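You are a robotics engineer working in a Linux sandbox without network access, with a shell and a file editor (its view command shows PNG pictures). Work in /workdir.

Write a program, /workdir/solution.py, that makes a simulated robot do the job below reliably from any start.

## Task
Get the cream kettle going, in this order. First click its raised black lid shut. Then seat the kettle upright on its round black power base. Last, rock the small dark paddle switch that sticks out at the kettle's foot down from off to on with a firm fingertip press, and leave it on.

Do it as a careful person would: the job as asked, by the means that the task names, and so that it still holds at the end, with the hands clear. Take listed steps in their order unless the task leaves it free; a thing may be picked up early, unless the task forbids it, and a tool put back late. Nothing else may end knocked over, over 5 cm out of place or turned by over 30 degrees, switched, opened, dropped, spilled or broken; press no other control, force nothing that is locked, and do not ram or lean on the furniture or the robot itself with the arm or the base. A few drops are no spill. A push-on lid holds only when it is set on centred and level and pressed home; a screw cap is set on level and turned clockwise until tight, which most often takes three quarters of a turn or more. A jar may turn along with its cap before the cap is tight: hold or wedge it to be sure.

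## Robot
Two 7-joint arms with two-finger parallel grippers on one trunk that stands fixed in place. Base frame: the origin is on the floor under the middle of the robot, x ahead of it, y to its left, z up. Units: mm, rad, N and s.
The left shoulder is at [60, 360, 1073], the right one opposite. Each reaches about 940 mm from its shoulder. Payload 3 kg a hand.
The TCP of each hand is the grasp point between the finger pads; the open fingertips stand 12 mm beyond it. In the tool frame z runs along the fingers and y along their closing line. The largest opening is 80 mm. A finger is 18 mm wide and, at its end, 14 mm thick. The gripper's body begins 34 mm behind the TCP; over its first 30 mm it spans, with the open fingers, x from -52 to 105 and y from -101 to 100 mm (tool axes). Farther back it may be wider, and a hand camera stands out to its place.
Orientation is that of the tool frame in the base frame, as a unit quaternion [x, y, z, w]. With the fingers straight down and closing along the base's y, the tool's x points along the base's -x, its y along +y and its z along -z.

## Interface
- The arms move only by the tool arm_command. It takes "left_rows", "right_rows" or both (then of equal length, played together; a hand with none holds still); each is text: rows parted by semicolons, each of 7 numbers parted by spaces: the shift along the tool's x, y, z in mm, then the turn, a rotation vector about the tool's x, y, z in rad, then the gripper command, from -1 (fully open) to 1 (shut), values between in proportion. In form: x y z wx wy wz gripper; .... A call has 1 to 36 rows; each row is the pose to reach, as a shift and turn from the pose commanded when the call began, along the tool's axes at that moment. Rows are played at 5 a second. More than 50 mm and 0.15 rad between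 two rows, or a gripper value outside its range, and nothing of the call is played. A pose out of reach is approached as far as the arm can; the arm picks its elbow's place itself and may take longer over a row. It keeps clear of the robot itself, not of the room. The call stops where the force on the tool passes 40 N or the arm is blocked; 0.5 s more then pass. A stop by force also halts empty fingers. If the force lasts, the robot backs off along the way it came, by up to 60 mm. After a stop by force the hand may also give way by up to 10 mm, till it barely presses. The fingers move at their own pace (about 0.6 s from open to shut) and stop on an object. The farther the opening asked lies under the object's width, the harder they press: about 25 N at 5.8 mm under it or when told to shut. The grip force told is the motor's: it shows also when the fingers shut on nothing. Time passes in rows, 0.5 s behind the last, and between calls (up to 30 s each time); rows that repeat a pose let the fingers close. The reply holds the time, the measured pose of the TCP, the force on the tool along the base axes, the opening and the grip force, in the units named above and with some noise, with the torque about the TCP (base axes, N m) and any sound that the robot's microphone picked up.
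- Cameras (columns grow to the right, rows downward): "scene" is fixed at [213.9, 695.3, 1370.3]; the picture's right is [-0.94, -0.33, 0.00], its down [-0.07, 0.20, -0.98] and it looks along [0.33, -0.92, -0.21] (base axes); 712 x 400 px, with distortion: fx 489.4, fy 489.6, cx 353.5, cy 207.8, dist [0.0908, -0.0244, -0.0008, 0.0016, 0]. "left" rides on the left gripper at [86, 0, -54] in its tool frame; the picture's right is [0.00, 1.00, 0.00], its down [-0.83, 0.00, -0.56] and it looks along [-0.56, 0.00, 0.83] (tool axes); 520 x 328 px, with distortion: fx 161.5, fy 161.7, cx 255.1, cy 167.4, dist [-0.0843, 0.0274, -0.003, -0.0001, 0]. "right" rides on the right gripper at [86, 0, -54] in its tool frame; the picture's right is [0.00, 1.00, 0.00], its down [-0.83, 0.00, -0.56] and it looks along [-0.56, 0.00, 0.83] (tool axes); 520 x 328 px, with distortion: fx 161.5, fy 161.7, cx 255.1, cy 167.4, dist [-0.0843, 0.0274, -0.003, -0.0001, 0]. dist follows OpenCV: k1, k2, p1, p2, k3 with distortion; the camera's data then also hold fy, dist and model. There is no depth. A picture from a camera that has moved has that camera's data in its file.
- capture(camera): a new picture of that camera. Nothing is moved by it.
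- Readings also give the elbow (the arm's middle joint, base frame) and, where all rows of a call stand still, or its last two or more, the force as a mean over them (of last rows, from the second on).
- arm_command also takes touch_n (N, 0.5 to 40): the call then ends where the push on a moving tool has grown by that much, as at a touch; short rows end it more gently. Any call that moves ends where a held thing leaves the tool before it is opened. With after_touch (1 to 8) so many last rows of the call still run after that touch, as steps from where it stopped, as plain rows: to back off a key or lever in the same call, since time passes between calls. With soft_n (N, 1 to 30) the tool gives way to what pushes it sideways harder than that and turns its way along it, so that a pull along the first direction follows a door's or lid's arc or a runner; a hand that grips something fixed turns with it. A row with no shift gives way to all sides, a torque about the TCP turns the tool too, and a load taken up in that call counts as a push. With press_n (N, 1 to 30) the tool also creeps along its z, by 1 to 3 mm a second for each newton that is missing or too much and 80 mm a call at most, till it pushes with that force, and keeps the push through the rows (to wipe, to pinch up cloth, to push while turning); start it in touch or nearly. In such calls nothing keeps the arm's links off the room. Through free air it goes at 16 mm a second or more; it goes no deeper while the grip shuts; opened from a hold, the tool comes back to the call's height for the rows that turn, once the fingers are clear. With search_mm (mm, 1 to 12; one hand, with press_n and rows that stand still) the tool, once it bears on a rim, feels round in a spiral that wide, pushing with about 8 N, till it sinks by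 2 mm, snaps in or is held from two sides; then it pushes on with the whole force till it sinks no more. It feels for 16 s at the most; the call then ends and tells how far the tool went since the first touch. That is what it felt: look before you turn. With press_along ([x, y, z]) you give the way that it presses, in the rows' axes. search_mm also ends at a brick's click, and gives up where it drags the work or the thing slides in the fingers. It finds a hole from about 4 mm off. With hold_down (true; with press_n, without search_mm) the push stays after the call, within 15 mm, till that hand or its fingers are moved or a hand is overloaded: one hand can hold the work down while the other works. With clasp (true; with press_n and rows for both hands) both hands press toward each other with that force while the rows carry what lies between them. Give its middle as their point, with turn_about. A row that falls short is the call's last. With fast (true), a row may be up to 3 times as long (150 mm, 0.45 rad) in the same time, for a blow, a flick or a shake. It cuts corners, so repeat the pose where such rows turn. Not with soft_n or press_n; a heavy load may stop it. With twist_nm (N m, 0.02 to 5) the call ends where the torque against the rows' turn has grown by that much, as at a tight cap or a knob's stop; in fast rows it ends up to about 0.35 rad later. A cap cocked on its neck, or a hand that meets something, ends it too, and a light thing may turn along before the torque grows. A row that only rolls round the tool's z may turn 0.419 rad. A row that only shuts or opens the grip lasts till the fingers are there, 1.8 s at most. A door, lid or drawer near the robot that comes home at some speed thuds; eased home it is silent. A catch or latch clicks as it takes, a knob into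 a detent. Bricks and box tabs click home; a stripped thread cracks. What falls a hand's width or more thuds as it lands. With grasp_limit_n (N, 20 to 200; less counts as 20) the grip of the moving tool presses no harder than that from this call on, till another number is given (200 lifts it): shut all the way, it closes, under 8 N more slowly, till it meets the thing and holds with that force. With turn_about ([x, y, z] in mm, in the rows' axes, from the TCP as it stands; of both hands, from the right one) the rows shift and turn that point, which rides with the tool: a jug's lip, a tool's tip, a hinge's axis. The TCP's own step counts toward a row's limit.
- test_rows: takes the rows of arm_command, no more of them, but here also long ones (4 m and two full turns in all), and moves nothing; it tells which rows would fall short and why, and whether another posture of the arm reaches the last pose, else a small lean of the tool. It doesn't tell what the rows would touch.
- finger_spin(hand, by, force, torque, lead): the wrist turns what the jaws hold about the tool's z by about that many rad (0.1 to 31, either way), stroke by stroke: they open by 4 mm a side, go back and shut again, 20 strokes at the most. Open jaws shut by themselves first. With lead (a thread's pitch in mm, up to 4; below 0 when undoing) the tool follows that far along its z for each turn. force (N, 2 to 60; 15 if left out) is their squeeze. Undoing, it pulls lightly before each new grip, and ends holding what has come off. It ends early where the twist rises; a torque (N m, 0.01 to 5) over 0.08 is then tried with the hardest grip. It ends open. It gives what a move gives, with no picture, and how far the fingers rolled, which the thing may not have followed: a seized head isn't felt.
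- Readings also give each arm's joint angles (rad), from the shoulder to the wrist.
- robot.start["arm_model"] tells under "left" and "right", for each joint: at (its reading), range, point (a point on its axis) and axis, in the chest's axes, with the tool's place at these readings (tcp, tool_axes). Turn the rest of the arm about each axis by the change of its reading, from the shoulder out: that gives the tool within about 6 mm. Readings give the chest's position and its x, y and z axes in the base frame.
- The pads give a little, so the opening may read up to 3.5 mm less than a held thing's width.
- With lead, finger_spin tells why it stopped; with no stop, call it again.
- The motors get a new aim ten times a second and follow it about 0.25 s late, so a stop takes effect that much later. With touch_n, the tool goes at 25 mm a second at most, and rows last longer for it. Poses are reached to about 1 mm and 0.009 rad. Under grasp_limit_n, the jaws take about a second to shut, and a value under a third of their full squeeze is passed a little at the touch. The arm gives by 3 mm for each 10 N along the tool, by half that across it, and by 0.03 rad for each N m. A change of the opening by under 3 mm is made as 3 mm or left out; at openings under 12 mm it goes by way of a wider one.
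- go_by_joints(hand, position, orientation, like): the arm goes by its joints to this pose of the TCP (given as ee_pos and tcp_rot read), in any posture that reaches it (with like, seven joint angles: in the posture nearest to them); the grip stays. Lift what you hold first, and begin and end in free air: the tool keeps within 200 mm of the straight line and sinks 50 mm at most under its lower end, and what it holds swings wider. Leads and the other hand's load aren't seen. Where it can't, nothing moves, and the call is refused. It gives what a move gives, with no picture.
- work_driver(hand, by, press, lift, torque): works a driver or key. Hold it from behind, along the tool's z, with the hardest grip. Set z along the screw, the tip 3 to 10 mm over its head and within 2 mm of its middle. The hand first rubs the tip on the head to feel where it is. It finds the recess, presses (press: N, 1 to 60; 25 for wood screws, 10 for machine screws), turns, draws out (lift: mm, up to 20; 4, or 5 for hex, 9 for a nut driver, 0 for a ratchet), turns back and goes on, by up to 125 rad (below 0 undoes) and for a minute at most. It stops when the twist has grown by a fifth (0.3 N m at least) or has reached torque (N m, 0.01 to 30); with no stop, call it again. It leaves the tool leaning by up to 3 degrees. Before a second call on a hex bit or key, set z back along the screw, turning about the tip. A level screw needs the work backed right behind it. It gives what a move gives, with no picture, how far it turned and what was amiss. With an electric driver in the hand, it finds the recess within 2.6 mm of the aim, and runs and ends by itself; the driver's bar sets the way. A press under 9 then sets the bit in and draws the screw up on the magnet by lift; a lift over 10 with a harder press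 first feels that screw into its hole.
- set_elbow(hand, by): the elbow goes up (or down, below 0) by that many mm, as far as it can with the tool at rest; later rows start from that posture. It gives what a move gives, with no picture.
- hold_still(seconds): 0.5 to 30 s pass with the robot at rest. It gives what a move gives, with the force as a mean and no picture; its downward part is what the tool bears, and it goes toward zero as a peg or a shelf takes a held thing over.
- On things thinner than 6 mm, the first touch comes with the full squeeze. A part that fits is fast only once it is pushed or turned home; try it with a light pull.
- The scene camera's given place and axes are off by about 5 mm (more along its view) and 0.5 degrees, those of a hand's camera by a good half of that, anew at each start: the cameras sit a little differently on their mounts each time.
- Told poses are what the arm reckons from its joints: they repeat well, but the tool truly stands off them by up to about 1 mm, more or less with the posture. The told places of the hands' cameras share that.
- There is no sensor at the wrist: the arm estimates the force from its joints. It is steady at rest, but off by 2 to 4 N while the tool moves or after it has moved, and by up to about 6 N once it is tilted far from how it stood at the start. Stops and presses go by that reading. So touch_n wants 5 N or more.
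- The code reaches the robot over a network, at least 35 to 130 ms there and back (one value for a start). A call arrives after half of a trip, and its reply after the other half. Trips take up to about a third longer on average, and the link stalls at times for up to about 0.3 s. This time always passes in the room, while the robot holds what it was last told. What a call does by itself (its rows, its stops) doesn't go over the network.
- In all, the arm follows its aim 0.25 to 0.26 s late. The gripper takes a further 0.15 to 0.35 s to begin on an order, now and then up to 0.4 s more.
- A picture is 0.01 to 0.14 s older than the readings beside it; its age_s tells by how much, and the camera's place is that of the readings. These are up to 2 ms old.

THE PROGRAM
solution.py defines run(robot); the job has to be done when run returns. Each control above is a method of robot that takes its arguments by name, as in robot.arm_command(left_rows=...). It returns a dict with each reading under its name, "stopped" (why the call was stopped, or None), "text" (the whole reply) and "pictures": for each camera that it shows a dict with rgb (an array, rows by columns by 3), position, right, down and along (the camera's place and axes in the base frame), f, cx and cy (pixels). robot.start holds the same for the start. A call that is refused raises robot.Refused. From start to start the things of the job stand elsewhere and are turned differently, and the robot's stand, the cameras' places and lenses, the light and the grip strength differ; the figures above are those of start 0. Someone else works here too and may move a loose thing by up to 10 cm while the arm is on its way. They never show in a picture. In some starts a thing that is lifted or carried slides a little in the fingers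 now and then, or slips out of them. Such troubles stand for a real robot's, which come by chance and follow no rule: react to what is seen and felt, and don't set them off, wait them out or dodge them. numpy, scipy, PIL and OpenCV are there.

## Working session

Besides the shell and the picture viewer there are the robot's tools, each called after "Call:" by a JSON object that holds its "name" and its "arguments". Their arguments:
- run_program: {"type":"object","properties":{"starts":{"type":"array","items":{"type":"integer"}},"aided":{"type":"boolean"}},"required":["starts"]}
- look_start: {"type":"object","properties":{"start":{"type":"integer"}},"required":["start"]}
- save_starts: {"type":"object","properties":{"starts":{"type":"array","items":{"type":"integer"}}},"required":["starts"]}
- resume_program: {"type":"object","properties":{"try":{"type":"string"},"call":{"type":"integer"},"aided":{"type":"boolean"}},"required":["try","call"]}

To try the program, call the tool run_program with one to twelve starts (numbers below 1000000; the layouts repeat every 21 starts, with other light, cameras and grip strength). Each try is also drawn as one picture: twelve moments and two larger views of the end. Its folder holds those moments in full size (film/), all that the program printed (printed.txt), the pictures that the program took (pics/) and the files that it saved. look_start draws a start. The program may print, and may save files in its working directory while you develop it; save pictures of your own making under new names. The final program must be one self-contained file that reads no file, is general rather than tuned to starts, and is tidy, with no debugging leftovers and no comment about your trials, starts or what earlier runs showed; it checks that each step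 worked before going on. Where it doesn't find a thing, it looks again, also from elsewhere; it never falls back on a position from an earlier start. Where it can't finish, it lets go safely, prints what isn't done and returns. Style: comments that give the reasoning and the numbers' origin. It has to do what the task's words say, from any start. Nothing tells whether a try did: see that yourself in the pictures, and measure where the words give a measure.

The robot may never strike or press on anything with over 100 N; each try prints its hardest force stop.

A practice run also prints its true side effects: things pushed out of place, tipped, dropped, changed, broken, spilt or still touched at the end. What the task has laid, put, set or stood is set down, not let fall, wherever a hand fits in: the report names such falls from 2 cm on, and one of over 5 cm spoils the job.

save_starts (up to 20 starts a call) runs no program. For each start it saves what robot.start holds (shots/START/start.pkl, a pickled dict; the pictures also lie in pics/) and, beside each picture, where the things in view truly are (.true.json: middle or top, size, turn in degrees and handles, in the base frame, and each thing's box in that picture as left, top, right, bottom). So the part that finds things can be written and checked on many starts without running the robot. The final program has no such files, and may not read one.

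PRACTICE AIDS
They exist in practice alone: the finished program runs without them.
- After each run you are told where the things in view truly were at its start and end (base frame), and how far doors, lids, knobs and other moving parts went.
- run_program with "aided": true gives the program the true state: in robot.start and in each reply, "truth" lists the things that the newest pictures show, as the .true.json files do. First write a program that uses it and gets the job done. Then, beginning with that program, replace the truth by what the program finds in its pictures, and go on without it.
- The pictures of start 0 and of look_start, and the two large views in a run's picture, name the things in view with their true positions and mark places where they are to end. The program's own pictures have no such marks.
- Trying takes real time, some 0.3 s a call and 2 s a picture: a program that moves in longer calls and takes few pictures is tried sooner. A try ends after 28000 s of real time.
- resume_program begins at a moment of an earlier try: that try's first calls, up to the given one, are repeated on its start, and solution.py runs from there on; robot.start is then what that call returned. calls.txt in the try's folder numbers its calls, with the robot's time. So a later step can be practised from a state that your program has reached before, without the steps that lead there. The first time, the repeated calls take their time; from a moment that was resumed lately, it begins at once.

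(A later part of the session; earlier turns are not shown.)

```bash
cd /workdir && cat src/e_job.py; cat dev/inject.py; cat build.py
```

```text
# ---------------------------------------------------------------- the job

GUARD = 12.0        # N; well over the 2 to 6 N by which the force reading errs
WEIGHT = 14.0       # N; the kettle with its water
# High and near the robot, where nothing stands, and apart so that each sees past something else.
LOOKOUTS = [(480, 120, 1400), (400, 320, 1420), (380, 20, 1440)]


class Load:
    """The kettle while it hangs in a hand."""

    def __init__(self, arm, world):
        self.arm = arm
        self.origin, self.heading = world.foot, world.heading
        self.empty_reading = arm.force[2]
        # The foot in the tool's axes, once the handle has slid down onto the fingers.
        self.hold = arm.rotation.T @ (world.foot - 8 * UP - arm.position)
        self.way_back = [cage_pose(arm, np.r_[world.foot[:2], TOP], world.heading, up=LIFT)]

    @property
    def foot(self):
        return self.arm.position + self.arm.rotation @ self.hold

    @property
    def hangs(self):
        return self.empty_reading - self.arm.force[2] > WEIGHT / 2


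class Job:
    def __init__(self, robot):
        self.robot = robot
        self.arms = [Arm(robot.start, hand) for hand in HANDS]
        self.working = self.arms[0]
        self.world = World()
        self.load = None
        self.clicked = False
        self.holds_tried = []
        self.shut = self.seated = self.on = False       # each is set once it has been checked

    # Moving and looking

    def move(self, arm, way, shift=ROW_SHIFT, grip=None, **options):
        """Takes the hand through the poses; tells whether it got there without being stopped."""
        arm.grip = arm.grip if grip is None else grip
        poses = np.concatenate([between(a, b, shift) for a, b in zip([arm.pose, *way], way)])
        return all(self.play(arm, poses[first:first + 36], **options)
                   for first in range(0, len(poses), 36))

    def play(self, arm, poses, **options):
        """Sends up to 36 poses as one call."""
        place, axes = arm.told
        shifts = (poses[:, :3] - place) @ axes
        turns = Rotation.from_matrix(axes.T @ tool_axes(poses)).as_rotvec()
        rows = np.c_[shifts, turns, np.full(len(poses), arm.grip)]
        text = ";".join(" ".join("%.4f" % value for value in row) for row in rows)
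        reply = self.robot.arm_command(**{arm.hand + "_rows": text}, **options)
        self.clicked |= "click" in reply["text"]
        for each in self.arms:
            each.read(reply)
        # How far the hand is from each pose; 0.02 rad count about as 2 mm.
        miss = np.maximum(np.linalg.norm(poses[:, :3] - arm.position, axis=1),
                          70 * np.linalg.norm(tool_axes(poses) - arm.rotation, axis=(1, 2)))
        print('  move', arm.hand, reply['time'], arm.position, poses[-1, 3:] / DEG, 'miss %.1f' % miss[-1], 'F', arm.force, 'gap', arm.gap, reply['stopped'], [l for l in reply['text'].split('\n') if not l.startswith(('time', 'left', 'right', 'chest', 'stopped'))])  #DEV
        # Rows count from the pose last commanded.  During and just after a load or a press the
        # hand stands up to 8 mm off that; after a long free way, a miss means the count is lost.
        free = not (self.load or options) and np.linalg.norm(shifts[-1]) > 100
        arrived = not (reply["stopped"] or free and miss[-1] > 15)
        arm.pose = poses[-1].copy() if arrived else np.r_[arm.position, poses[miss.argmin(), 3:]]
        if not arrived or free and miss[-1] > 2:
            arm.told = arm.position, arm.rotation
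        else:
            arm.told = arm.pose[:3], tool_axes(arm.pose)
        return arrived

    def go(self, arm, way, **options):
        """A move that nothing should stop."""
        if not self.move(arm, way, **options):
            raise Trouble("the %s hand was stopped on its way" % arm.hand)

    def look(self, *cameras):
        """Brings the world up to date from new pictures, and gives their views."""
        world, views = self.world, []
        for camera in cameras:
            picture = self.robot.capture(camera=camera)["pictures"][camera]
            views.append(View(camera, picture, self.arms, world.state))
        world.update(views)
        self.robot.note(self)  #DEV
        if self.seated and np.linalg.norm(world.foot - world.seat) > CORD + PLAY:
            self.seated = self.on = False
            raise Trouble("the kettle has been moved off its base")
        return views

    def take(self, arm):
        """Makes this arm the working one and parks the other."""
        other, = (each for each in self.arms if each is not arm)
        goal = parked(other, other.pose[5])
        if np.linalg.norm(other.pose - goal) > 5:
            self.go(other, [goal])
        self.working = arm

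    def close_in(self, arm, aim):
        """Looks and goes on to aim(), a pose that depends on the kettle, till that stays put."""
        for _ in range(4):
            self.look(arm.hand, "scene")
            goal = aim()
            off = np.linalg.norm(goal[:3] - arm.pose[:3]) + 100 * abs(goal[3] - arm.pose[3])
            if off > 25:
                break
            if off > 0.7:
                self.go(arm, [goal], touch_n=GUARD)
            if off < 4:
                return
        raise Trouble("the kettle has been moved")

    def get_clear(self):
        """Puts the kettle back if it hangs in the hand, and leads the hand out the way it came."""
        arm = self.working
        if self.load:
            self.move(arm, self.load.way_back, shift=15)
            self.set_down(arm, self.load.origin[2])
        if arm.way_out:
            way, arm.way_out = arm.way_out, []
            self.go(arm, way)

    def look_round(self):
        """Finds the things, from where the hands are or else from other places."""
        left = self.arms[0]
        for lookout in [None] + LOOKOUTS:
            if lookout:
                self.take(left)
                self.go(left, [pose_at(lookout, 0, 85 * DEG, left.pose[5])])
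            try:
                self.world.note_others(self.look(*CAMERA))
                return
            except Trouble as trouble:
                print("Looking from elsewhere, as %s." % trouble)
        raise Trouble("the kettle and its base were not both found")

    def survey(self, arm):
        """A close look down on the kettle, its lid, the base and what stands round them."""
        world = self.world
        self.go(arm, [survey_pose(arm, world.foot, world.heading, world.base)], grip=-1)
        views = self.look(*CAMERA)
        world.note_others(views)
        return views

    # The lid

    def shut_lid(self):
        world = self.world
        cost, arm = plan_lid(self.arms, world)
        if cost >= BLOCKED:
            raise Trouble("there is no free way to the lid")

        def way():
            return lid_way(arm, world.foot, world.heading)

        self.take(arm)
        self.go(arm, way()[:2], grip=1)
        self.close_in(arm, lambda: way()[1])
        arm.way_out = way()[1:2]
        self.go(arm, way()[2:3])
        self.close_in(arm, lambda: way()[2])
        # From about 55 degrees on the lid falls by itself; a press on its knob makes sure of the
        # catch.  With the fingers on the shut lid's knob the TCP is 14 mm above it.
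        self.clicked = False
        self.move(arm, way()[3:], shift=12, touch_n=GUARD)
        touched = not self.move(arm, [way()[-1] - 27 * RISE], shift=3, touch_n=8)
        home = touched and abs(arm.position[2] - world.foot[2] - KNOB_TOP - 14) < 6
        caught = home or self.clicked
        world.lid = 0.0 if caught else LID_OPEN
        arm.way_out = [np.r_[arm.pose[:2], TOP + 310, arm.pose[3:]]]
        self.get_clear()
        views = self.survey(arm)
        world.lid = max((0.0, LID_OPEN), key=lambda angle: world.lid_agreement(views, angle))
        self.shut = caught and not world.lid
        if not self.shut:
            raise Trouble("the lid did not click shut")

    # The base

    def seat_kettle(self):
        world = self.world
        cost, arm, swerve, final = plan_carry(self.arms, world)
        print('carry plan', cost, arm.hand, swerve, final / DEG)  #DEV
        if arm is not self.working:
            self.take(arm)
            self.survey(arm)
        planned = world.base
        self.pick_up(arm)
        for stage in range(3):
            way = carry_way(arm, self.load.origin, self.load.heading, world.base, swerve, final)
            self.carry(arm, way[stage], planned)
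        # The hand bends under the load and the kettle sits differently in it each time: aim by eye.
        for _ in range(4):
            off = (world.base - world.foot)[:2]
            if np.linalg.norm(off) < 0.7:
                break
            self.carry(arm, arm.pose + np.r_[off, 0, 0, 0, 0], planned)
        if np.linalg.norm((world.base - world.foot)[:2]) > 3:
            raise Trouble("the kettle could not be centred over its base")
        self.set_down(arm, world.seat[2])
        self.look(arm.hand, "scene")
        # Caught on the rim it stands 3 mm high and off the middle by more than its play.  On the
        # cord it stands high too, and leans by up to 5 degrees, but is in the middle and has power.
        aside, high = np.hypot(*(world.foot - world.seat)[:2]), (world.foot - world.seat)[2]
        print('seated?', world.foot - world.seat, world.tilt / DEG)  #DEV
        flat = aside < PLAY + 1 and abs(high) < 2 and world.tilt < 1.5 * DEG
        on_cord = aside < PLAY - 1 and 0 < high < CORD + 1.5 and world.tilt < 6 * DEG
        self.seated = flat or on_cord
        self.get_clear()
        if not self.seated:
            raise Trouble("the kettle does not sit home on its base")
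        if not flat:
            print("The kettle is centred but stands %.0f mm high, as on the base's cord." % high)

    def pick_up(self, arm):
        world = self.world

        def way():
            """As for an upright kettle with its handle where this one has it."""
            return handle_way(arm, world.foot + lean(world, CAGE), world.heading)

        self.go(arm, way()[:1], grip=-1)
        self.close_in(arm, lambda: way()[0])
        arm.way_out = way()[:1]
        self.go(arm, way()[1:2])
        self.close_in(arm, lambda: way()[1])
        arm.way_out = way()[1::-1]
        self.go(arm, way()[2:], shift=15, touch_n=GUARD)
        self.close_in(arm, lambda: way()[2])
        # Step by step, so that the fingers centre the bar gently.  Behind it they can shut fully.
        gentle = all(self.move(arm, [arm.pose], grip=grip) for grip in (0.2, 0.4, 0.6, 0.8, 1.0))
        if not gentle or arm.gap > 4:
            self.move(arm, [arm.pose], grip=-1)
            raise Trouble("the fingers did not shut behind the handle")
        self.load = Load(arm, world)

    def carry(self, arm, goal, planned_base):
        """Takes the hanging kettle on to the goal, and sees how it hangs there."""
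        world, load = self.world, self.load
        if np.linalg.norm(world.base - planned_base) > 15:
            if Rehearsal(arm, world, 1).play([goal], loaded=True).costs()[0] >= BLOCKED:
                raise Trouble("the base has been moved out of the planned way")
        rises = goal[2] - arm.pose[2] > 10
        arrived = self.move(arm, [goal, goal, goal], shift=5 if rises else 15)
        world.place(KETTLE, [*load.foot, 0, 0, arm.pose[3]], ANYHOW)
        if not load.hangs:
            self.let_go(arm, TOP)
            raise Trouble("the kettle does not hang in the hand")
        if not arrived:
            raise Trouble("the kettle met something on its way")
        load.way_back.insert(0, goal)
        self.look(arm.hand, "scene")
        load.hold = arm.rotation.T @ (world.foot - arm.position)

    def set_down(self, arm, height):
        """Lowers the kettle till it stands, at this height or else on the worktop, and lets go.

        The arm unbends by 8 mm as the weight leaves it, so it is sent that and 3 mm past the touch.
        The kettle hangs tilted by 2 degrees; the hand follows its handle as it rights itself.
        """
        righting = np.r_[lean(self.world, CAGE)[:2], 0, 0, 0, 0]
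        for floor in (height, TOP):
            touch = arm.pose - (self.load.foot[2] - floor) * RISE
            rest = touch - 11 * RISE - righting
            touched = not self.move(arm, [touch, rest, rest], shift=4, touch_n=WEIGHT + 8)
            if touched or not self.load.hangs:
                break
        self.let_go(arm, floor)

    def let_go(self, arm, height):
        """Opens the hand and draws it back from the kettle, which stands about at this height."""
        foot, self.load = np.r_[self.load.foot[:2], height], None
        self.world.place(KETTLE, [*foot, 0, 0, arm.pose[3]], ANYHOW)
        self.move(arm, [arm.pose], grip=-1)
        above, behind, _ = handle_way(arm, foot, arm.pose[3])
        arm.way_out = [above]
        self.go(arm, [behind], shift=20)

    # The switch

    def switch_on(self):
        world, arm, hold = self.world, None, None

        def way():
            return switch_ways(world.foot + lean(world, PRESS), world.heading, hold[None])[0]

        # The look from over the switch shows best what stands beside it, and may change the plan.
        for _ in range(3):
            views = self.look(*CAMERA)
            if self.holds_tried and self.check_switch(views):
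                return
            world.note_others(views)
            cost, best_arm, best = plan_press(self.arms, world, world.foot, world.heading,
                                              self.holds_tried)
            print('press plan', cost, best_arm.hand, best[:3] / DEG, best[3])  #DEV
            if cost >= BLOCKED:
                # Seated anew and turned otherwise, the kettle may offer its switch better.
                self.seated = plan_carry(self.arms, world)[0] >= BLOCKED
                raise Trouble("there is no free way to the switch")
            if best_arm is arm and np.array_equal(best, hold):
                break
            arm, hold = best_arm, best
            self.take(arm)
            self.go(arm, way()[:1], grip=-1 if hold[3] else 1)
        arm.way_out = way()[:1]
        if not self.move(arm, way()[1:2], touch_n=GUARD):
            self.holds_tried.append(hold)
            raise Trouble("the %s hand met something beside the switch" % arm.hand)
        self.close_in(arm, lambda: way()[1])
        high, over, on, pressed = way()
        self.holds_tried.append(hold)
        arm.way_out = [over, high]
        # Going 6 mm past the switch's stop presses with some 10 N; it takes 29 N to tip the kettle.
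        # One that rocks on the cord gives way first, and is followed further.
        self.clicked = False
        if self.move(arm, [pressed - 6 * RISE], shift=2, touch_n=GUARD) and not self.clicked:
            self.move(arm, [pressed - 18 * RISE], shift=2, touch_n=8)
        print('depth', on[2] - arm.position[2])  #DEV
        snapped, self.clicked = self.clicked, False
        self.go(arm, [over + 0.15 * (high - over)])
        sprang_back = snapped and self.clicked
        world.paddle = PADDLE_ON if snapped and not sprang_back else 0.0
        arm.way_out = [high]
        views = self.look(arm.hand, "scene")
        self.get_clear()
        if not self.check_switch(views + self.look(*CAMERA)):
            # The switch latches only while the kettle sits home.
            self.seated = not sprang_back
            raise Trouble("the switch did not stay on")

    def check_switch(self, views):
        """With the finger off it, the lamp shows whether the switch stays on."""
        self.on = self.world.lamp_is_lit(views)
        self.world.paddle = PADDLE_ON if self.on else 0.0
        return self.on

    def left_to_do(self):
        steps = [(self.shut, self.shut_lid, "the lid is not shut"),
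                 (self.seated, self.seat_kettle, "the kettle is not on its base"),
                 (self.on, self.switch_on, "the switch is not on")]
        return [(step, text) for done, step, text in steps if not done]


def run(robot):
    """Does the steps in their order; after any trouble it gets clear, looks afresh and goes on."""
    job = Job(robot)
    for attempts_left in reversed(range(9)):
        try:
            job.get_clear()
            if attempts_left:
                job.look_round()
                while job.left_to_do():
                    step, _ = job.left_to_do()[0]
                    step()
                break
        except (Trouble, robot.Refused) as trouble:
            print("Trouble: %s." % trouble)
    undone = ", ".join(text for _, text in job.left_to_do())
    print("Not done: %s." % undone if undone else "The lid is shut, the kettle seated and switched on.")

# ---- fault injection (development only)
import sys as _sys
_BASES = {0: (833, -154), 1: (841, -9), 2: (937, 58), 3: (884, 167), 4: (844, 18), 5: (917, -109), 6: (732, 654), 7: (884, 8), 8: (944, -115), 9: (940, -166), 10: (871, -182), 11: (891, -31), 12: (898, 185), 13: (881, 80), 14: (903, -26), 15: (874, -38), 16: (795, -28), 17: (866, -87), 18: (887, 140), 19: (853, -155), 20: (838, -24)}
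_S = dict(layout=None, n={}, over=False)
_note = _Rec.note
_print = print
def print(*a, **k):
    if a and str(a[0]).startswith('Trouble'): _S['over'] = True
    _print(*a, **k)
def _inject(s, job):
    _note(s, job); w = job.world
    if _S['layout'] is None: _S['layout'] = min(_BASES, key=lambda k: np.linalg.norm(w.base[:2] - _BASES[k]))
    f = _sys._getframe(); chain = []
    while f: chain.append(f.f_code.co_name); f = f.f_back
    where = next(n for n in ('survey', 'carry', 'pick_up', 'seat_kettle', 'shut_lid', 'switch_on', 'look_round') if n in chain)
    n = _S['n'][where] = _S['n'].get(where, 0) + 1
    if _S['over']: return
    for wh, first, last, what, d in PLAN.get(_S['layout'], []):
        if wh == where and first <= n <= last:
            print('      inject', wh, n, what, d)
            if what == 'K': w.state[21:23] += d
            elif what == 'B': w.state[BASE] += d
            elif what == 'H': w.state[26] += d * DEG
            elif what == 'drop': job.move(job.working, [job.working.pose], grip=-1); job.working.grip = d
            elif what == 'raise': raise Trouble('injected')
_Rec.note = _inject
import sys
s=''.join(open('src/'+f).read() for f in ('a_head.py','b_arm.py','c_see.py','d_plan.py','e_job.py'))
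if sys.argv[1:]==['final']: s=''.join(l for l in s.splitlines(True) if '#DEV' not in l)
else: s+=open('dev/wrap.py').read()
open('solution.py','w').write(s); compile(s,'solution.py','exec'); print(len(s.splitlines()),'lines')
```

```bash
cd /workdir && python3 build.py final && cat dev/wrap.py dev/replay.py dev/cache.py dev/t_find.py dev/ed.py; ls runs | tail -30; cat runs/016_start11/dev.txt | cut -c1-220 | tail -60
```

```text
1272 lines


# ---- development wrapper
import pickle, builtins, traceback, time as _time
np.set_printoptions(precision=1, suppress=True, linewidth=200)
_run = run
def print(*a, **k):
    with open('dev.txt', 'a') as f: builtins.print(*a, file=f, **k)
    if a and str(a[0]).startswith(('Trouble', 'Not done', 'The ', 'Looking', 'seated', 'Traceback')): builtins.print(*a, **k)
class _Rec:
    def __init__(s, r): s.r = r; s.start = r.start; s.Refused = r.Refused; s.log = [('start', {}, r.start)]; s.T = {}
    def call(s, n, k):
        rep = getattr(s.r, n)(**k); s.log.append((n, k, rep))
        for t in rep.get('truth', []): s.T[t['name'] + ('2' if t['name'] == 'kettle base' and 'top' not in t else '')] = t
        return rep
    def __getattr__(s, n): return lambda **k: s.call(n, k)
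    def note(s, job):
        w = job.world
        m = '      est foot %s hd %.1f tilt %s base %s' % (w.foot, w.heading / DEG, w.state[KETTLE][3:5] / DEG, w.base[:2])
        if 'kettle' in s.T and 'kettle base' in s.T:
            k = s.T['kettle']; _, R, p = w.things(w.state)[1]
            m += ' | ERR K %s yaw %.1f (tilt %s) B %s sw %s lid %s' % (p + R @ [-31.3, 0, 98] - k['centre'], (w.heading / DEG - k['yaw'] + 360) % 360 - 180, k['tilt'], w.base[:2] - s.T['kettle base']['top'][:2], s.T.get('kettle switch', {}).get('now'), s.T.get('kettle lid', {}).get('now'))
        print(m)
def run(robot):
    r = _Rec(robot); t0 = _time.process_time()
    try: _run(r)
    except Exception: print(traceback.format_exc())
    print('cpu', _time.process_time() - t0)
    if not globals().get('REPLAY'): pickle.dump([(n, k, {a: ({c: {x: y for x, y in q.items() if x != 'rgb'} for c, q in b.items()} if a == 'pictures' else b) for a, b in rep.items()}) for n, k, rep in r.log], open('log.pkl', 'wb'))
"""python3 dev/replay.py RUNDIR : replays the logged replies to the present solution.py (pictures and readings in order)."""
import sys,os,pickle,glob,numpy as np
from PIL import Image
def load(d):
    log=pickle.load(open(d+'/log.pkl','rb')); files=sorted(glob.glob(d+'/pics/*.png')); i=0
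    for n,k,rep in log:
        P=rep.get('pictures') or {}
        if n=='start':
            for c,p in P.items(): p['rgb']=np.array(Image.open(d+'/pics/000_%s.png'%c).convert('RGB')); p['file']='000_'+c
            files=[f for f in files if '/000_' not in f]
        elif n=='capture':
            for c,p in P.items():
                assert files[i].endswith(c+'.png'),(files[i],c); p['rgb']=np.array(Image.open(files[i]).convert('RGB')); p['file']=os.path.basename(files[i])[:-4]; i+=1
    return log
class Done(BaseException): pass
class Fake:
    class Refused(Exception): pass
    def __init__(s,log): s.log=log; s.start=log[0][2]; s.i=1
    def __getattr__(s,n):
        def f(**k):
            if n=='capture':
                while s.i<len(s.log) and s.log[s.i][0]!='capture':
                    print('   (skipping logged move %d)'%s.i); s.i+=1
            if s.i>=len(s.log): raise Done
            if s.log[s.i][0]!=n:
                print('   (extra move)'); return [r for m,_,r in s.log[:s.i] if m=='arm_command'][-1]
            s.i+=1; return s.log[s.i-1][2]
        return f
def module(path='/workdir/solution.py'):
    G={'REPLAY':1,'__name__':'sol'}; exec(compile(open(path).read(),path,'exec'),G); G['print']=print; return G
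if __name__=='__main__':
    G=module()
    try: G['run'](Fake(load(sys.argv[1])))
    except Done: print('log ended')
"""Replays runs and pickles (views, state) of every look into RUNDIR/looks.pkl"""
import sys; sys.path.insert(0,'/workdir/dev'); from replay import *
import copy
def looks(d):
    G=module(d+'/solution.py'); G['print']=lambda *a,**k:None; out=[]; J=G['Job']; old=J.look
    def look(self,*c):
        v=old(self,*c); out.append(dict(pics={x.camera:x.picture for x in v},arms=[{k:getattr(a,k) for k in('position','rotation','joints','gap')} for a in self.arms],state=self.world.state.copy(),spread=self.world.spread.copy(),lid=self.world.lid,paddle=self.world.paddle,others=copy.deepcopy(self.world.others),by=sys._getframe(1).f_code.co_name)); return v
    J.look=look; log=load(d)
    try: G['run'](Fake(log))
    except Done: pass
    pickle.dump((log[0][2],out),open(d+'/looks.pkl','wb')); print(d,len(out))
def views(G,start,L):
    arms=[G['Arm'](start,h) for h in G['HANDS']]
    for a,s in zip(arms,L['arms']): a.__dict__.update(s)
    return [G['View'](c,p,arms,L['state']) for c,p in L['pics'].items()]
if __name__=='__main__':
    for d in sys.argv[1:]: looks(d)
import sys
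A=sys.argv[1:]; exec(open('dev/t_plan.py').read().replace("open('src/'+f).read()","''.join(l for l in open('src/'+f) if '#DEV' not in l)"))
for s in map(int,A):
    st=pickle.load(open(f'shots/{s}/start.pkl','rb')); arms=[Arm(st,h) for h in HANDS]; K,hd,B,tw=truthworld(s); t0=time.time()
    w=World(); V=[View(c,p,arms,w.state) for c,p in st['pictures'].items()]; R=turn([0,0,-hd])[:2,:2]
    w.update(V); w.note_others(V)
    f=lambda p:'(%4.0f %4.0f)'%tuple(R@(np.array(p[:2])-K[:2]))
    def h(n,i):
        d=np.array(w.others[n][0][:2])-w.others[n][i][:2]; return (np.arctan2(d[1],d[0])-hd)/DEG
    print('%2d K %s B %s c %s %3.0f'%(s,f(w.foot),(w.base-B)[:2],f(w.corner),(w.corner[2]-hd)/DEG),*['%s %s %4.0f'%(n,f(w.others[n][0]),h(n,-1)) if n in w.others else n+' NONE' for n in('mug','blender')],'%.1fs'%(time.time()-t0))
class F:
    def __init__(s,p): s.p='/workdir/'+p; s.s=open(s.p).read()
    def __call__(s,a,b):
        assert s.s.count(a)==1,(s.s.count(a),a)
        s.s=s.s.replace(a,b); open(s.p,'w').write(s.s); return s
010_start1
010_start3
011_start12
011_start18
011_start24
012_start10
012_start13
012_start5
012_start6
012_start8
012_start9
013_start0
013_start17
013_start19
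013_start2
014_start25
014_start28
014_start32
014_start35
014_start36
015_start0
015_start16
015_start20
015_start4
016_start0
016_start1
016_start11
016_start2
016_start5
016_start7
  move left 113.8 [ 479.7  119.4 1400.1] [  0.  85. 180.] miss 0.7 F [ 0.4  0.8 -0.2] gap 80.0 None ['stops so far: 1, the hardest at 45 N']
      see ['left', 'right', 'scene'] {'kettle': 0.19, 'base': 0.86} [220, 60, 1, 5, 41] ['kettle']
Looking from elsewhere, as the kettle can't be seen.
  move left 119.2 [ 400.8  319.8 1420. ] [  0.  85. 180.] miss 0.8 F [ 0.7 -0.5 -0.9] gap 80.0 None ['stops so far: 1, the hardest at 45 N']
      see ['left', 'right', 'scene'] {'kettle': 0.21, 'base': 0.84} [193, 60, 1, 4, 40] ['kettle']
Looking from elsewhere, as the kettle can't be seen.
  move left 124.1 [ 379.1   19.8 1441.3] [  0.  85. 180.] miss 1.6 F [ 1.1 -0.3  1.5] gap 80.0 None ['stops so far: 1, the hardest at 45 N']
      see ['left', 'right', 'scene'] {'kettle': 0.18, 'base': 0.84} [191, 61, 1, 5, 41] ['kettle']
Looking from elsewhere, as the kettle can't be seen.
Trouble: the kettle and its base were not both found.
      see ['left', 'right', 'scene'] {'kettle': 0.22, 'base': 0.85} [196, 62, 1, 4, 41] ['kettle']
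Looking from elsewhere, as the kettle can't be seen.
  move left 131.3 [ 480.   120.1 1400.7] [  0.  85. 180.] miss 0.7 F [-0.8 -0.7  0.8] gap 80.0 None ['stops so far: 1, the hardest at 45 N']
      see ['left', 'right', 'scene'] {'kettle': 0.19, 'base': 0.84} [233, 60, 1, 5, 41] ['kettle']
Looking from elsewhere, as the kettle can't be seen.
  move left 135.7 [ 400.   319.8 1420.4] [  0.  85. 180.] miss 0.6 F [0.  0.5 0.2] gap 80.0 None ['stops so far: 1, the hardest at 45 N']
      see ['left', 'right', 'scene'] {'kettle': 0.2, 'base': 0.84} [192, 60, 1, 3, 40] ['kettle']
Looking from elsewhere, as the kettle can't be seen.
  move left 140.6 [ 379.3   19.9 1440.9] [  0.  85. 180.] miss 1.1 F [ 1.   1.1 -0.3] gap 80.0 None ['stops so far: 1, the hardest at 45 N']
      see ['left', 'right', 'scene'] {'kettle': 0.19, 'base': 0.84} [193, 63, 1, 4, 42] ['kettle']
Looking from elsewhere, as the kettle can't be seen.
Trouble: the kettle and its base were not both found.
      see ['left', 'right', 'scene'] {'kettle': 0.17, 'base': 0.84} [193, 63, 1, 5, 42] ['kettle']
Looking from elsewhere, as the kettle can't be seen.
  move left 146.5 [ 480.1  120.7 1401.1] [  0.  85. 180.] miss 1.3 F [ 1.  -1.   0.6] gap 80.0 None ['stops so far: 1, the hardest at 45 N']
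      see ['left', 'right', 'scene'] {'kettle': 0.18, 'base': 0.87} [231, 60, 1, 5, 41] ['kettle']
Looking from elsewhere, as the kettle can't be seen.
  move left 151.2 [ 400.4  320.2 1420. ] [  0.  85. 180.] miss 0.6 F [-0.2 -1.4 -0.6] gap 80.0 None ['stops so far: 1, the hardest at 45 N']
      see ['left', 'right', 'scene'] {'kettle': 0.18, 'base': 0.84} [190, 61, 1, 4, 41] ['kettle']
Looking from elsewhere, as the kettle can't be seen.
  move left 156.4 [ 379.4   20.6 1441.2] [  0.  85. 180.] miss 1.5 F [-1.1 -0.3  0.4] gap 80.0 None ['stops so far: 1, the hardest at 45 N']
      see ['left', 'right', 'scene'] {'kettle': 0.18, 'base': 0.83} [193, 62, 1, 6, 42] ['kettle']
Looking from elsewhere, as the kettle can't be seen.
Trouble: the kettle and its base were not both found.
      see ['left', 'right', 'scene'] {'kettle': 0.18, 'base': 0.84} [195, 62, 1, 4, 41] ['kettle']
Looking from elsewhere, as the kettle can't be seen.
  move left 163.1 [ 479.7  120.  1401.3] [  0.  85. 180.] miss 1.3 F [-1.4 -0.4  1.1] gap 80.0 None ['stops so far: 1, the hardest at 45 N']
      see ['left', 'right', 'scene'] {'kettle': 0.17, 'base': 0.86} [228, 60, 1, 5, 41] ['kettle']
Looking from elsewhere, as the kettle can't be seen.
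  move left 167.9 [ 399.8  320.  1420.1] [  0.  85. 180.] miss 0.8 F [ 0.5 -1.5 -1. ] gap 80.0 None ['stops so far: 1, the hardest at 45 N']
      see ['left', 'right', 'scene'] {'kettle': 0.2, 'base': 0.84} [190, 60, 1, 3, 41] ['kettle']
Looking from elsewhere, as the kettle can't be seen.
  move left 172.5 [ 379.8   20.4 1441.5] [  0.  85. 180.] miss 1.6 F [-0.5 -0.1 -0.9] gap 80.0 None ['stops so far: 1, the hardest at 45 N']
      see ['left', 'right', 'scene'] {'kettle': 0.18, 'base': 0.84} [192, 62, 1, 5, 41] ['kettle']
Looking from elsewhere, as the kettle can't be seen.
Trouble: the kettle and its base were not both found.
      see ['left', 'right', 'scene'] {'kettle': 0.18, 'base': 0.84} [196, 62, 1, 5, 41] ['kettle']
Looking from elsewhere, as the kettle can't be seen.
  move left 179.5 [ 480.   120.7 1401.4] [  0.  85. 180.] miss 1.6 F [-1.8  0.3  0.7] gap 80.0 None ['stops so far: 1, the hardest at 45 N']
      see ['left', 'right', 'scene'] {'kettle': 0.19, 'base': 0.85} [225, 60, 1, 4, 41] ['kettle']
Looking from elsewhere, as the kettle can't be seen.
  move left 184.7 [ 400.   320.7 1420.3] [  0.  85. 180.] miss 0.8 F [0.4 0.1 0.9] gap 80.0 None ['stops so far: 1, the hardest at 45 N']
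      see ['left', 'right', 'scene'] {'kettle': 0.21, 'base': 0.84} [189, 61, 1, 4, 41] ['kettle']
Looking from elsewhere, as the kettle can't be seen.
  move left 190.3 [ 380.3   20.2 1441.1] [  0.  85. 180.] miss 1.2 F [-0.6 -0.6  0.4] gap 80.0 None ['stops so far: 1, the hardest at 45 N']
      see ['left', 'right', 'scene'] {'kettle': 0.19, 'base': 0.84} [190, 62, 1, 5, 41] ['kettle']
Looking from elsewhere, as the kettle can't be seen.
Trouble: the kettle and its base were not both found.
Not done: the kettle is not on its base, the switch is not on.
cpu 92.973892001
```

```bash
cd /workdir && cat dev/t_move.py; grep -n "inject\|Trouble" runs/016_start11/dev.txt | head -5; grep -n "inject" -B6 -A14 runs/016_start11/dev.txt | cut -c1-200; tail -12 runs/016_start11/solution.py; ls runs/016_start11/pics | head -50 | tr '\n' ' '; cat runs/016_start11/*.txt | grep -i "kettle:" | head
```

```text
"""t_move.py RUNDIR... : for every cached look, the shares at the true place, and whether update() recovers from a false belief."""
import sys; sys.path.insert(0,'/workdir/dev'); from cache import *
G=module(); globals().update({k:v for k,v in G.items() if k not in('__name__','print','run','load')})
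np.set_printoptions(precision=1,suppress=True,linewidth=200)
G['print']=lambda *a:None
rng=np.random.default_rng(int(os.environ.get('SEED',0)))
def mk(L):
    w=World(); w.state=L['state'].copy(); w.spread=L['spread'].copy(); w.lid=L['lid']; w.paddle=L['paddle']; w.others=L['others']; w.lost=set(); return w
mode=sys.argv[1]
for d in sys.argv[2:]:
    st,LL=pickle.load(open(d+'/looks.pkl','rb')); print(d)
    for i,L in enumerate(LL):
        if i==0: continue
        V=views(G,st,L); w=mk(L); f=lambda s:' '.join('%.2f'%v if v is not None else ' -  ' for v in s.values())
        if mode=='share':
            W=[v.without(w.posts) for v in V]; o='%2d %-10s %s n %s |'%(i,L['by'][:10],f(w.fit(W)[2]),[int(x) for x in w.dbg[:2]])
            for r in (25,60):
                w=mk(L); a=rng.uniform(0,7,2); w.state[21:23]+=r*level(a[0])[:2]; w.state[BASE]+=r*level(a[1])[:2]; s,_,sh=w.fit(W)
                o+=' %s err %3.0f %3.0f |'%(f(sh),np.linalg.norm((s-L['state'])[21:23]),np.linalg.norm((s-L['state'])[BASE]))
            print(o)
        else:
            o='%2d %-10s'%(i,L['by'][:10])
            for sl in (slice(21,23),BASE):
                w=mk(L); r=rng.uniform(15,100); w.state[sl]+=r*level(rng.uniform(0,7))[:2]
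                if sl.start==21: w.state[26]+=rng.uniform(-.3,.3)
                try: w.update(V); e=w.state-L['state']; t='K %5.1f hd %5.1f B %5.1f'%(np.linalg.norm(e[21:24]),((e[26]/DEG+180)%360-180),np.linalg.norm(e[BASE])); t+=' BAD' if max(np.linalg.norm(e[21:24]),np.linalg.norm(e[BASE]))>3 else '    '
                except Trouble as x: t='%-28s'%str(x)[:28]
                o+=' | %3.0f: %s'%(r,t)
            print(o,flush=True)
45:      inject carry 2 drop -1
50:Trouble: the kettle does not hang in the hand.
63:Trouble: the kettle and its base were not both found.
75:Trouble: the kettle and its base were not both found.
87:Trouble: the kettle and its base were not both found.
39-  move left 63.2 [ 527.2  -18.8 1104.4] [ -0.   0. 180.] miss 0.9 F [ -1.6  -2.5 -13.1] gap 0.0 None []
40-      see ['left', 'scene'] {'kettle': 0.85, 'base': 0.99} [302, 84, 0, 0, 0] []
41-      est foot [626.8 -16.8 954.4] hd -0.4 tilt [0.4 1.5] base [891.8 -29.5] | ERR K [1.1 1.7 0.2] yaw -0.4 (tilt 1) B [0.8 1.5] sw 0.0 lid -0.0
42-  move left 67.1 [ 658.1  -23.2 1104.3] [ -0.1   0.  180. ] miss 1.4 F [ -1.   -3.1 -14.5] gap 0.0 None []
43-      see ['left', 'scene'] {'kettle': 0.87, 'base': 0.97} [291, 64, 0, 0, 0] []
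44-      est foot [757.2 -21.  954.1] hd -0.1 tilt [0.5 1.7] base [891.9 -29.4] | ERR K [0.9 1.2 0. ] yaw -0.1 (tilt 2) B [0.9 1.6] sw 0.0 lid -0.0
45:      inject carry 2 drop -1
46-  move left 69.4 [ 655.4  -24.9 1109.6] [ -0.1   0.  180. ] miss 5.0 F [-6.7 -3.  -2.6] gap 80.0 None []
47-  move left 71.2 [ 709.8  -29.5 1133.1] [ -0.1   0.  180. ] miss 83.0 F [-6.4  0.3  2.5] gap 80.0 stopped in row 6 (left hand): the force on the tool passed its limit at 45 N (the readings are from
48-  move left 71.9 [ 708.9  -29.5 1133.2] [ -0.1   0.  180. ] miss 1.2 F [-7.6  0.8  1.7] gap 80.0 None ['stops so far: 1, the hardest at 45 N']
49-  move left 74.5 [ 617.2  -29.2 1051.5] [ -0.1   0.  180. ] miss 8.7 F [ 0.  -3.4 -0.7] gap 80.0 None ['stops so far: 1, the hardest at 45 N']
50-Trouble: the kettle does not hang in the hand.
51-  move left 75.9 [ 615.6  -30.6 1210.5] [ -0.1  20.  180. ] miss 1.5 F [ 0.  -2.5 -1.3] gap 80.0 None ['stops so far: 1, the hardest at 45 N']
52-      see ['left', 'right', 'scene'] {'kettle': 0.18, 'base': 0.93} [284, 61, 1, 6, 39] ['kettle']
53-Looking from elsewhere, as the kettle can't be seen.
54-  move left 80.5 [ 478.8  117.5 1400.9] [  0.  85. 180.] miss 2.9 F [0.8 0.2 0.4] gap 80.0 None ['stops so far: 1, the hardest at 45 N']
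55-      see ['left', 'right', 'scene'] {'kettle': 0.16, 'base': 0.86} [228, 60, 1, 4, 41] ['kettle']
56-Looking from elsewhere, as the kettle can't be seen.
57-  move left 84.9 [ 398.9  320.5 1420.6] [  0.  85. 180.] miss 1.3 F [-0.1 -1.1 -0.2] gap 80.0 None ['stops so far: 1, the hardest at 45 N']
58-      see ['left', 'right', 'scene'] {'kettle': 0.21, 'base': 0.85} [192, 62, 1, 7, 41] ['kettle']
59-Looking from elsewhere, as the kettle can't be seen.
    if _S['over']: return
    for wh, first, last, what, d in PLAN.get(_S['layout'], []):
        if wh == where and first <= n <= last:
            print('      inject', wh, n, what, d)
            if what == 'K': w.state[21:23] += d
            elif what == 'B': w.state[BASE] += d
            elif what == 'H': w.state[26] += d * DEG
            elif what == 'drop': job.move(job.working, [job.working.pose], grip=-1); job.working.grip = d
            elif what == 'raise': raise Trouble('injected')
_Rec.note = _inject
PLAN = {0: [('look_round', 1, 1, 'K', (-40, 60))], 1: [('pick_up', 1, 1, 'K', (-15, 15))], 2: [('survey', 1, 1, 'B', (-50, -60))],
        5: [('carry', 2, 9, 'B', (-9, 8))], 7: [('carry', 2, 9, 'B', (-25, -25))], 11: [('carry', 2, 2, 'drop', -1)]}
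000_left.json 000_left.png 000_right.json 000_right.png 000_scene.json 000_scene.png 001_left.json 001_left.png 002_right.json 002_right.png 003_scene.json 003_scene.png 008_left.json 008_left.png 009_scene.json 009_scene.png 012_left.json 012_left.png 013_scene.json 013_scene.png 019_left.json 019_left.png 020_right.json 020_right.png 021_scene.json 021_scene.png 024_left.json 024_left.png 025_scene.json 025_scene.png 027_left.json 027_left.png 028_scene.json 028_scene.png 030_left.json 030_left.png 031_scene.json 031_scene.png 039_left.json 039_left.png 041_scene.json 041_scene.png 043_left.json 043_left.png 044_scene.json 044_scene.png 051_left.json 051_left.png 052_right.json 052_right.png 
```

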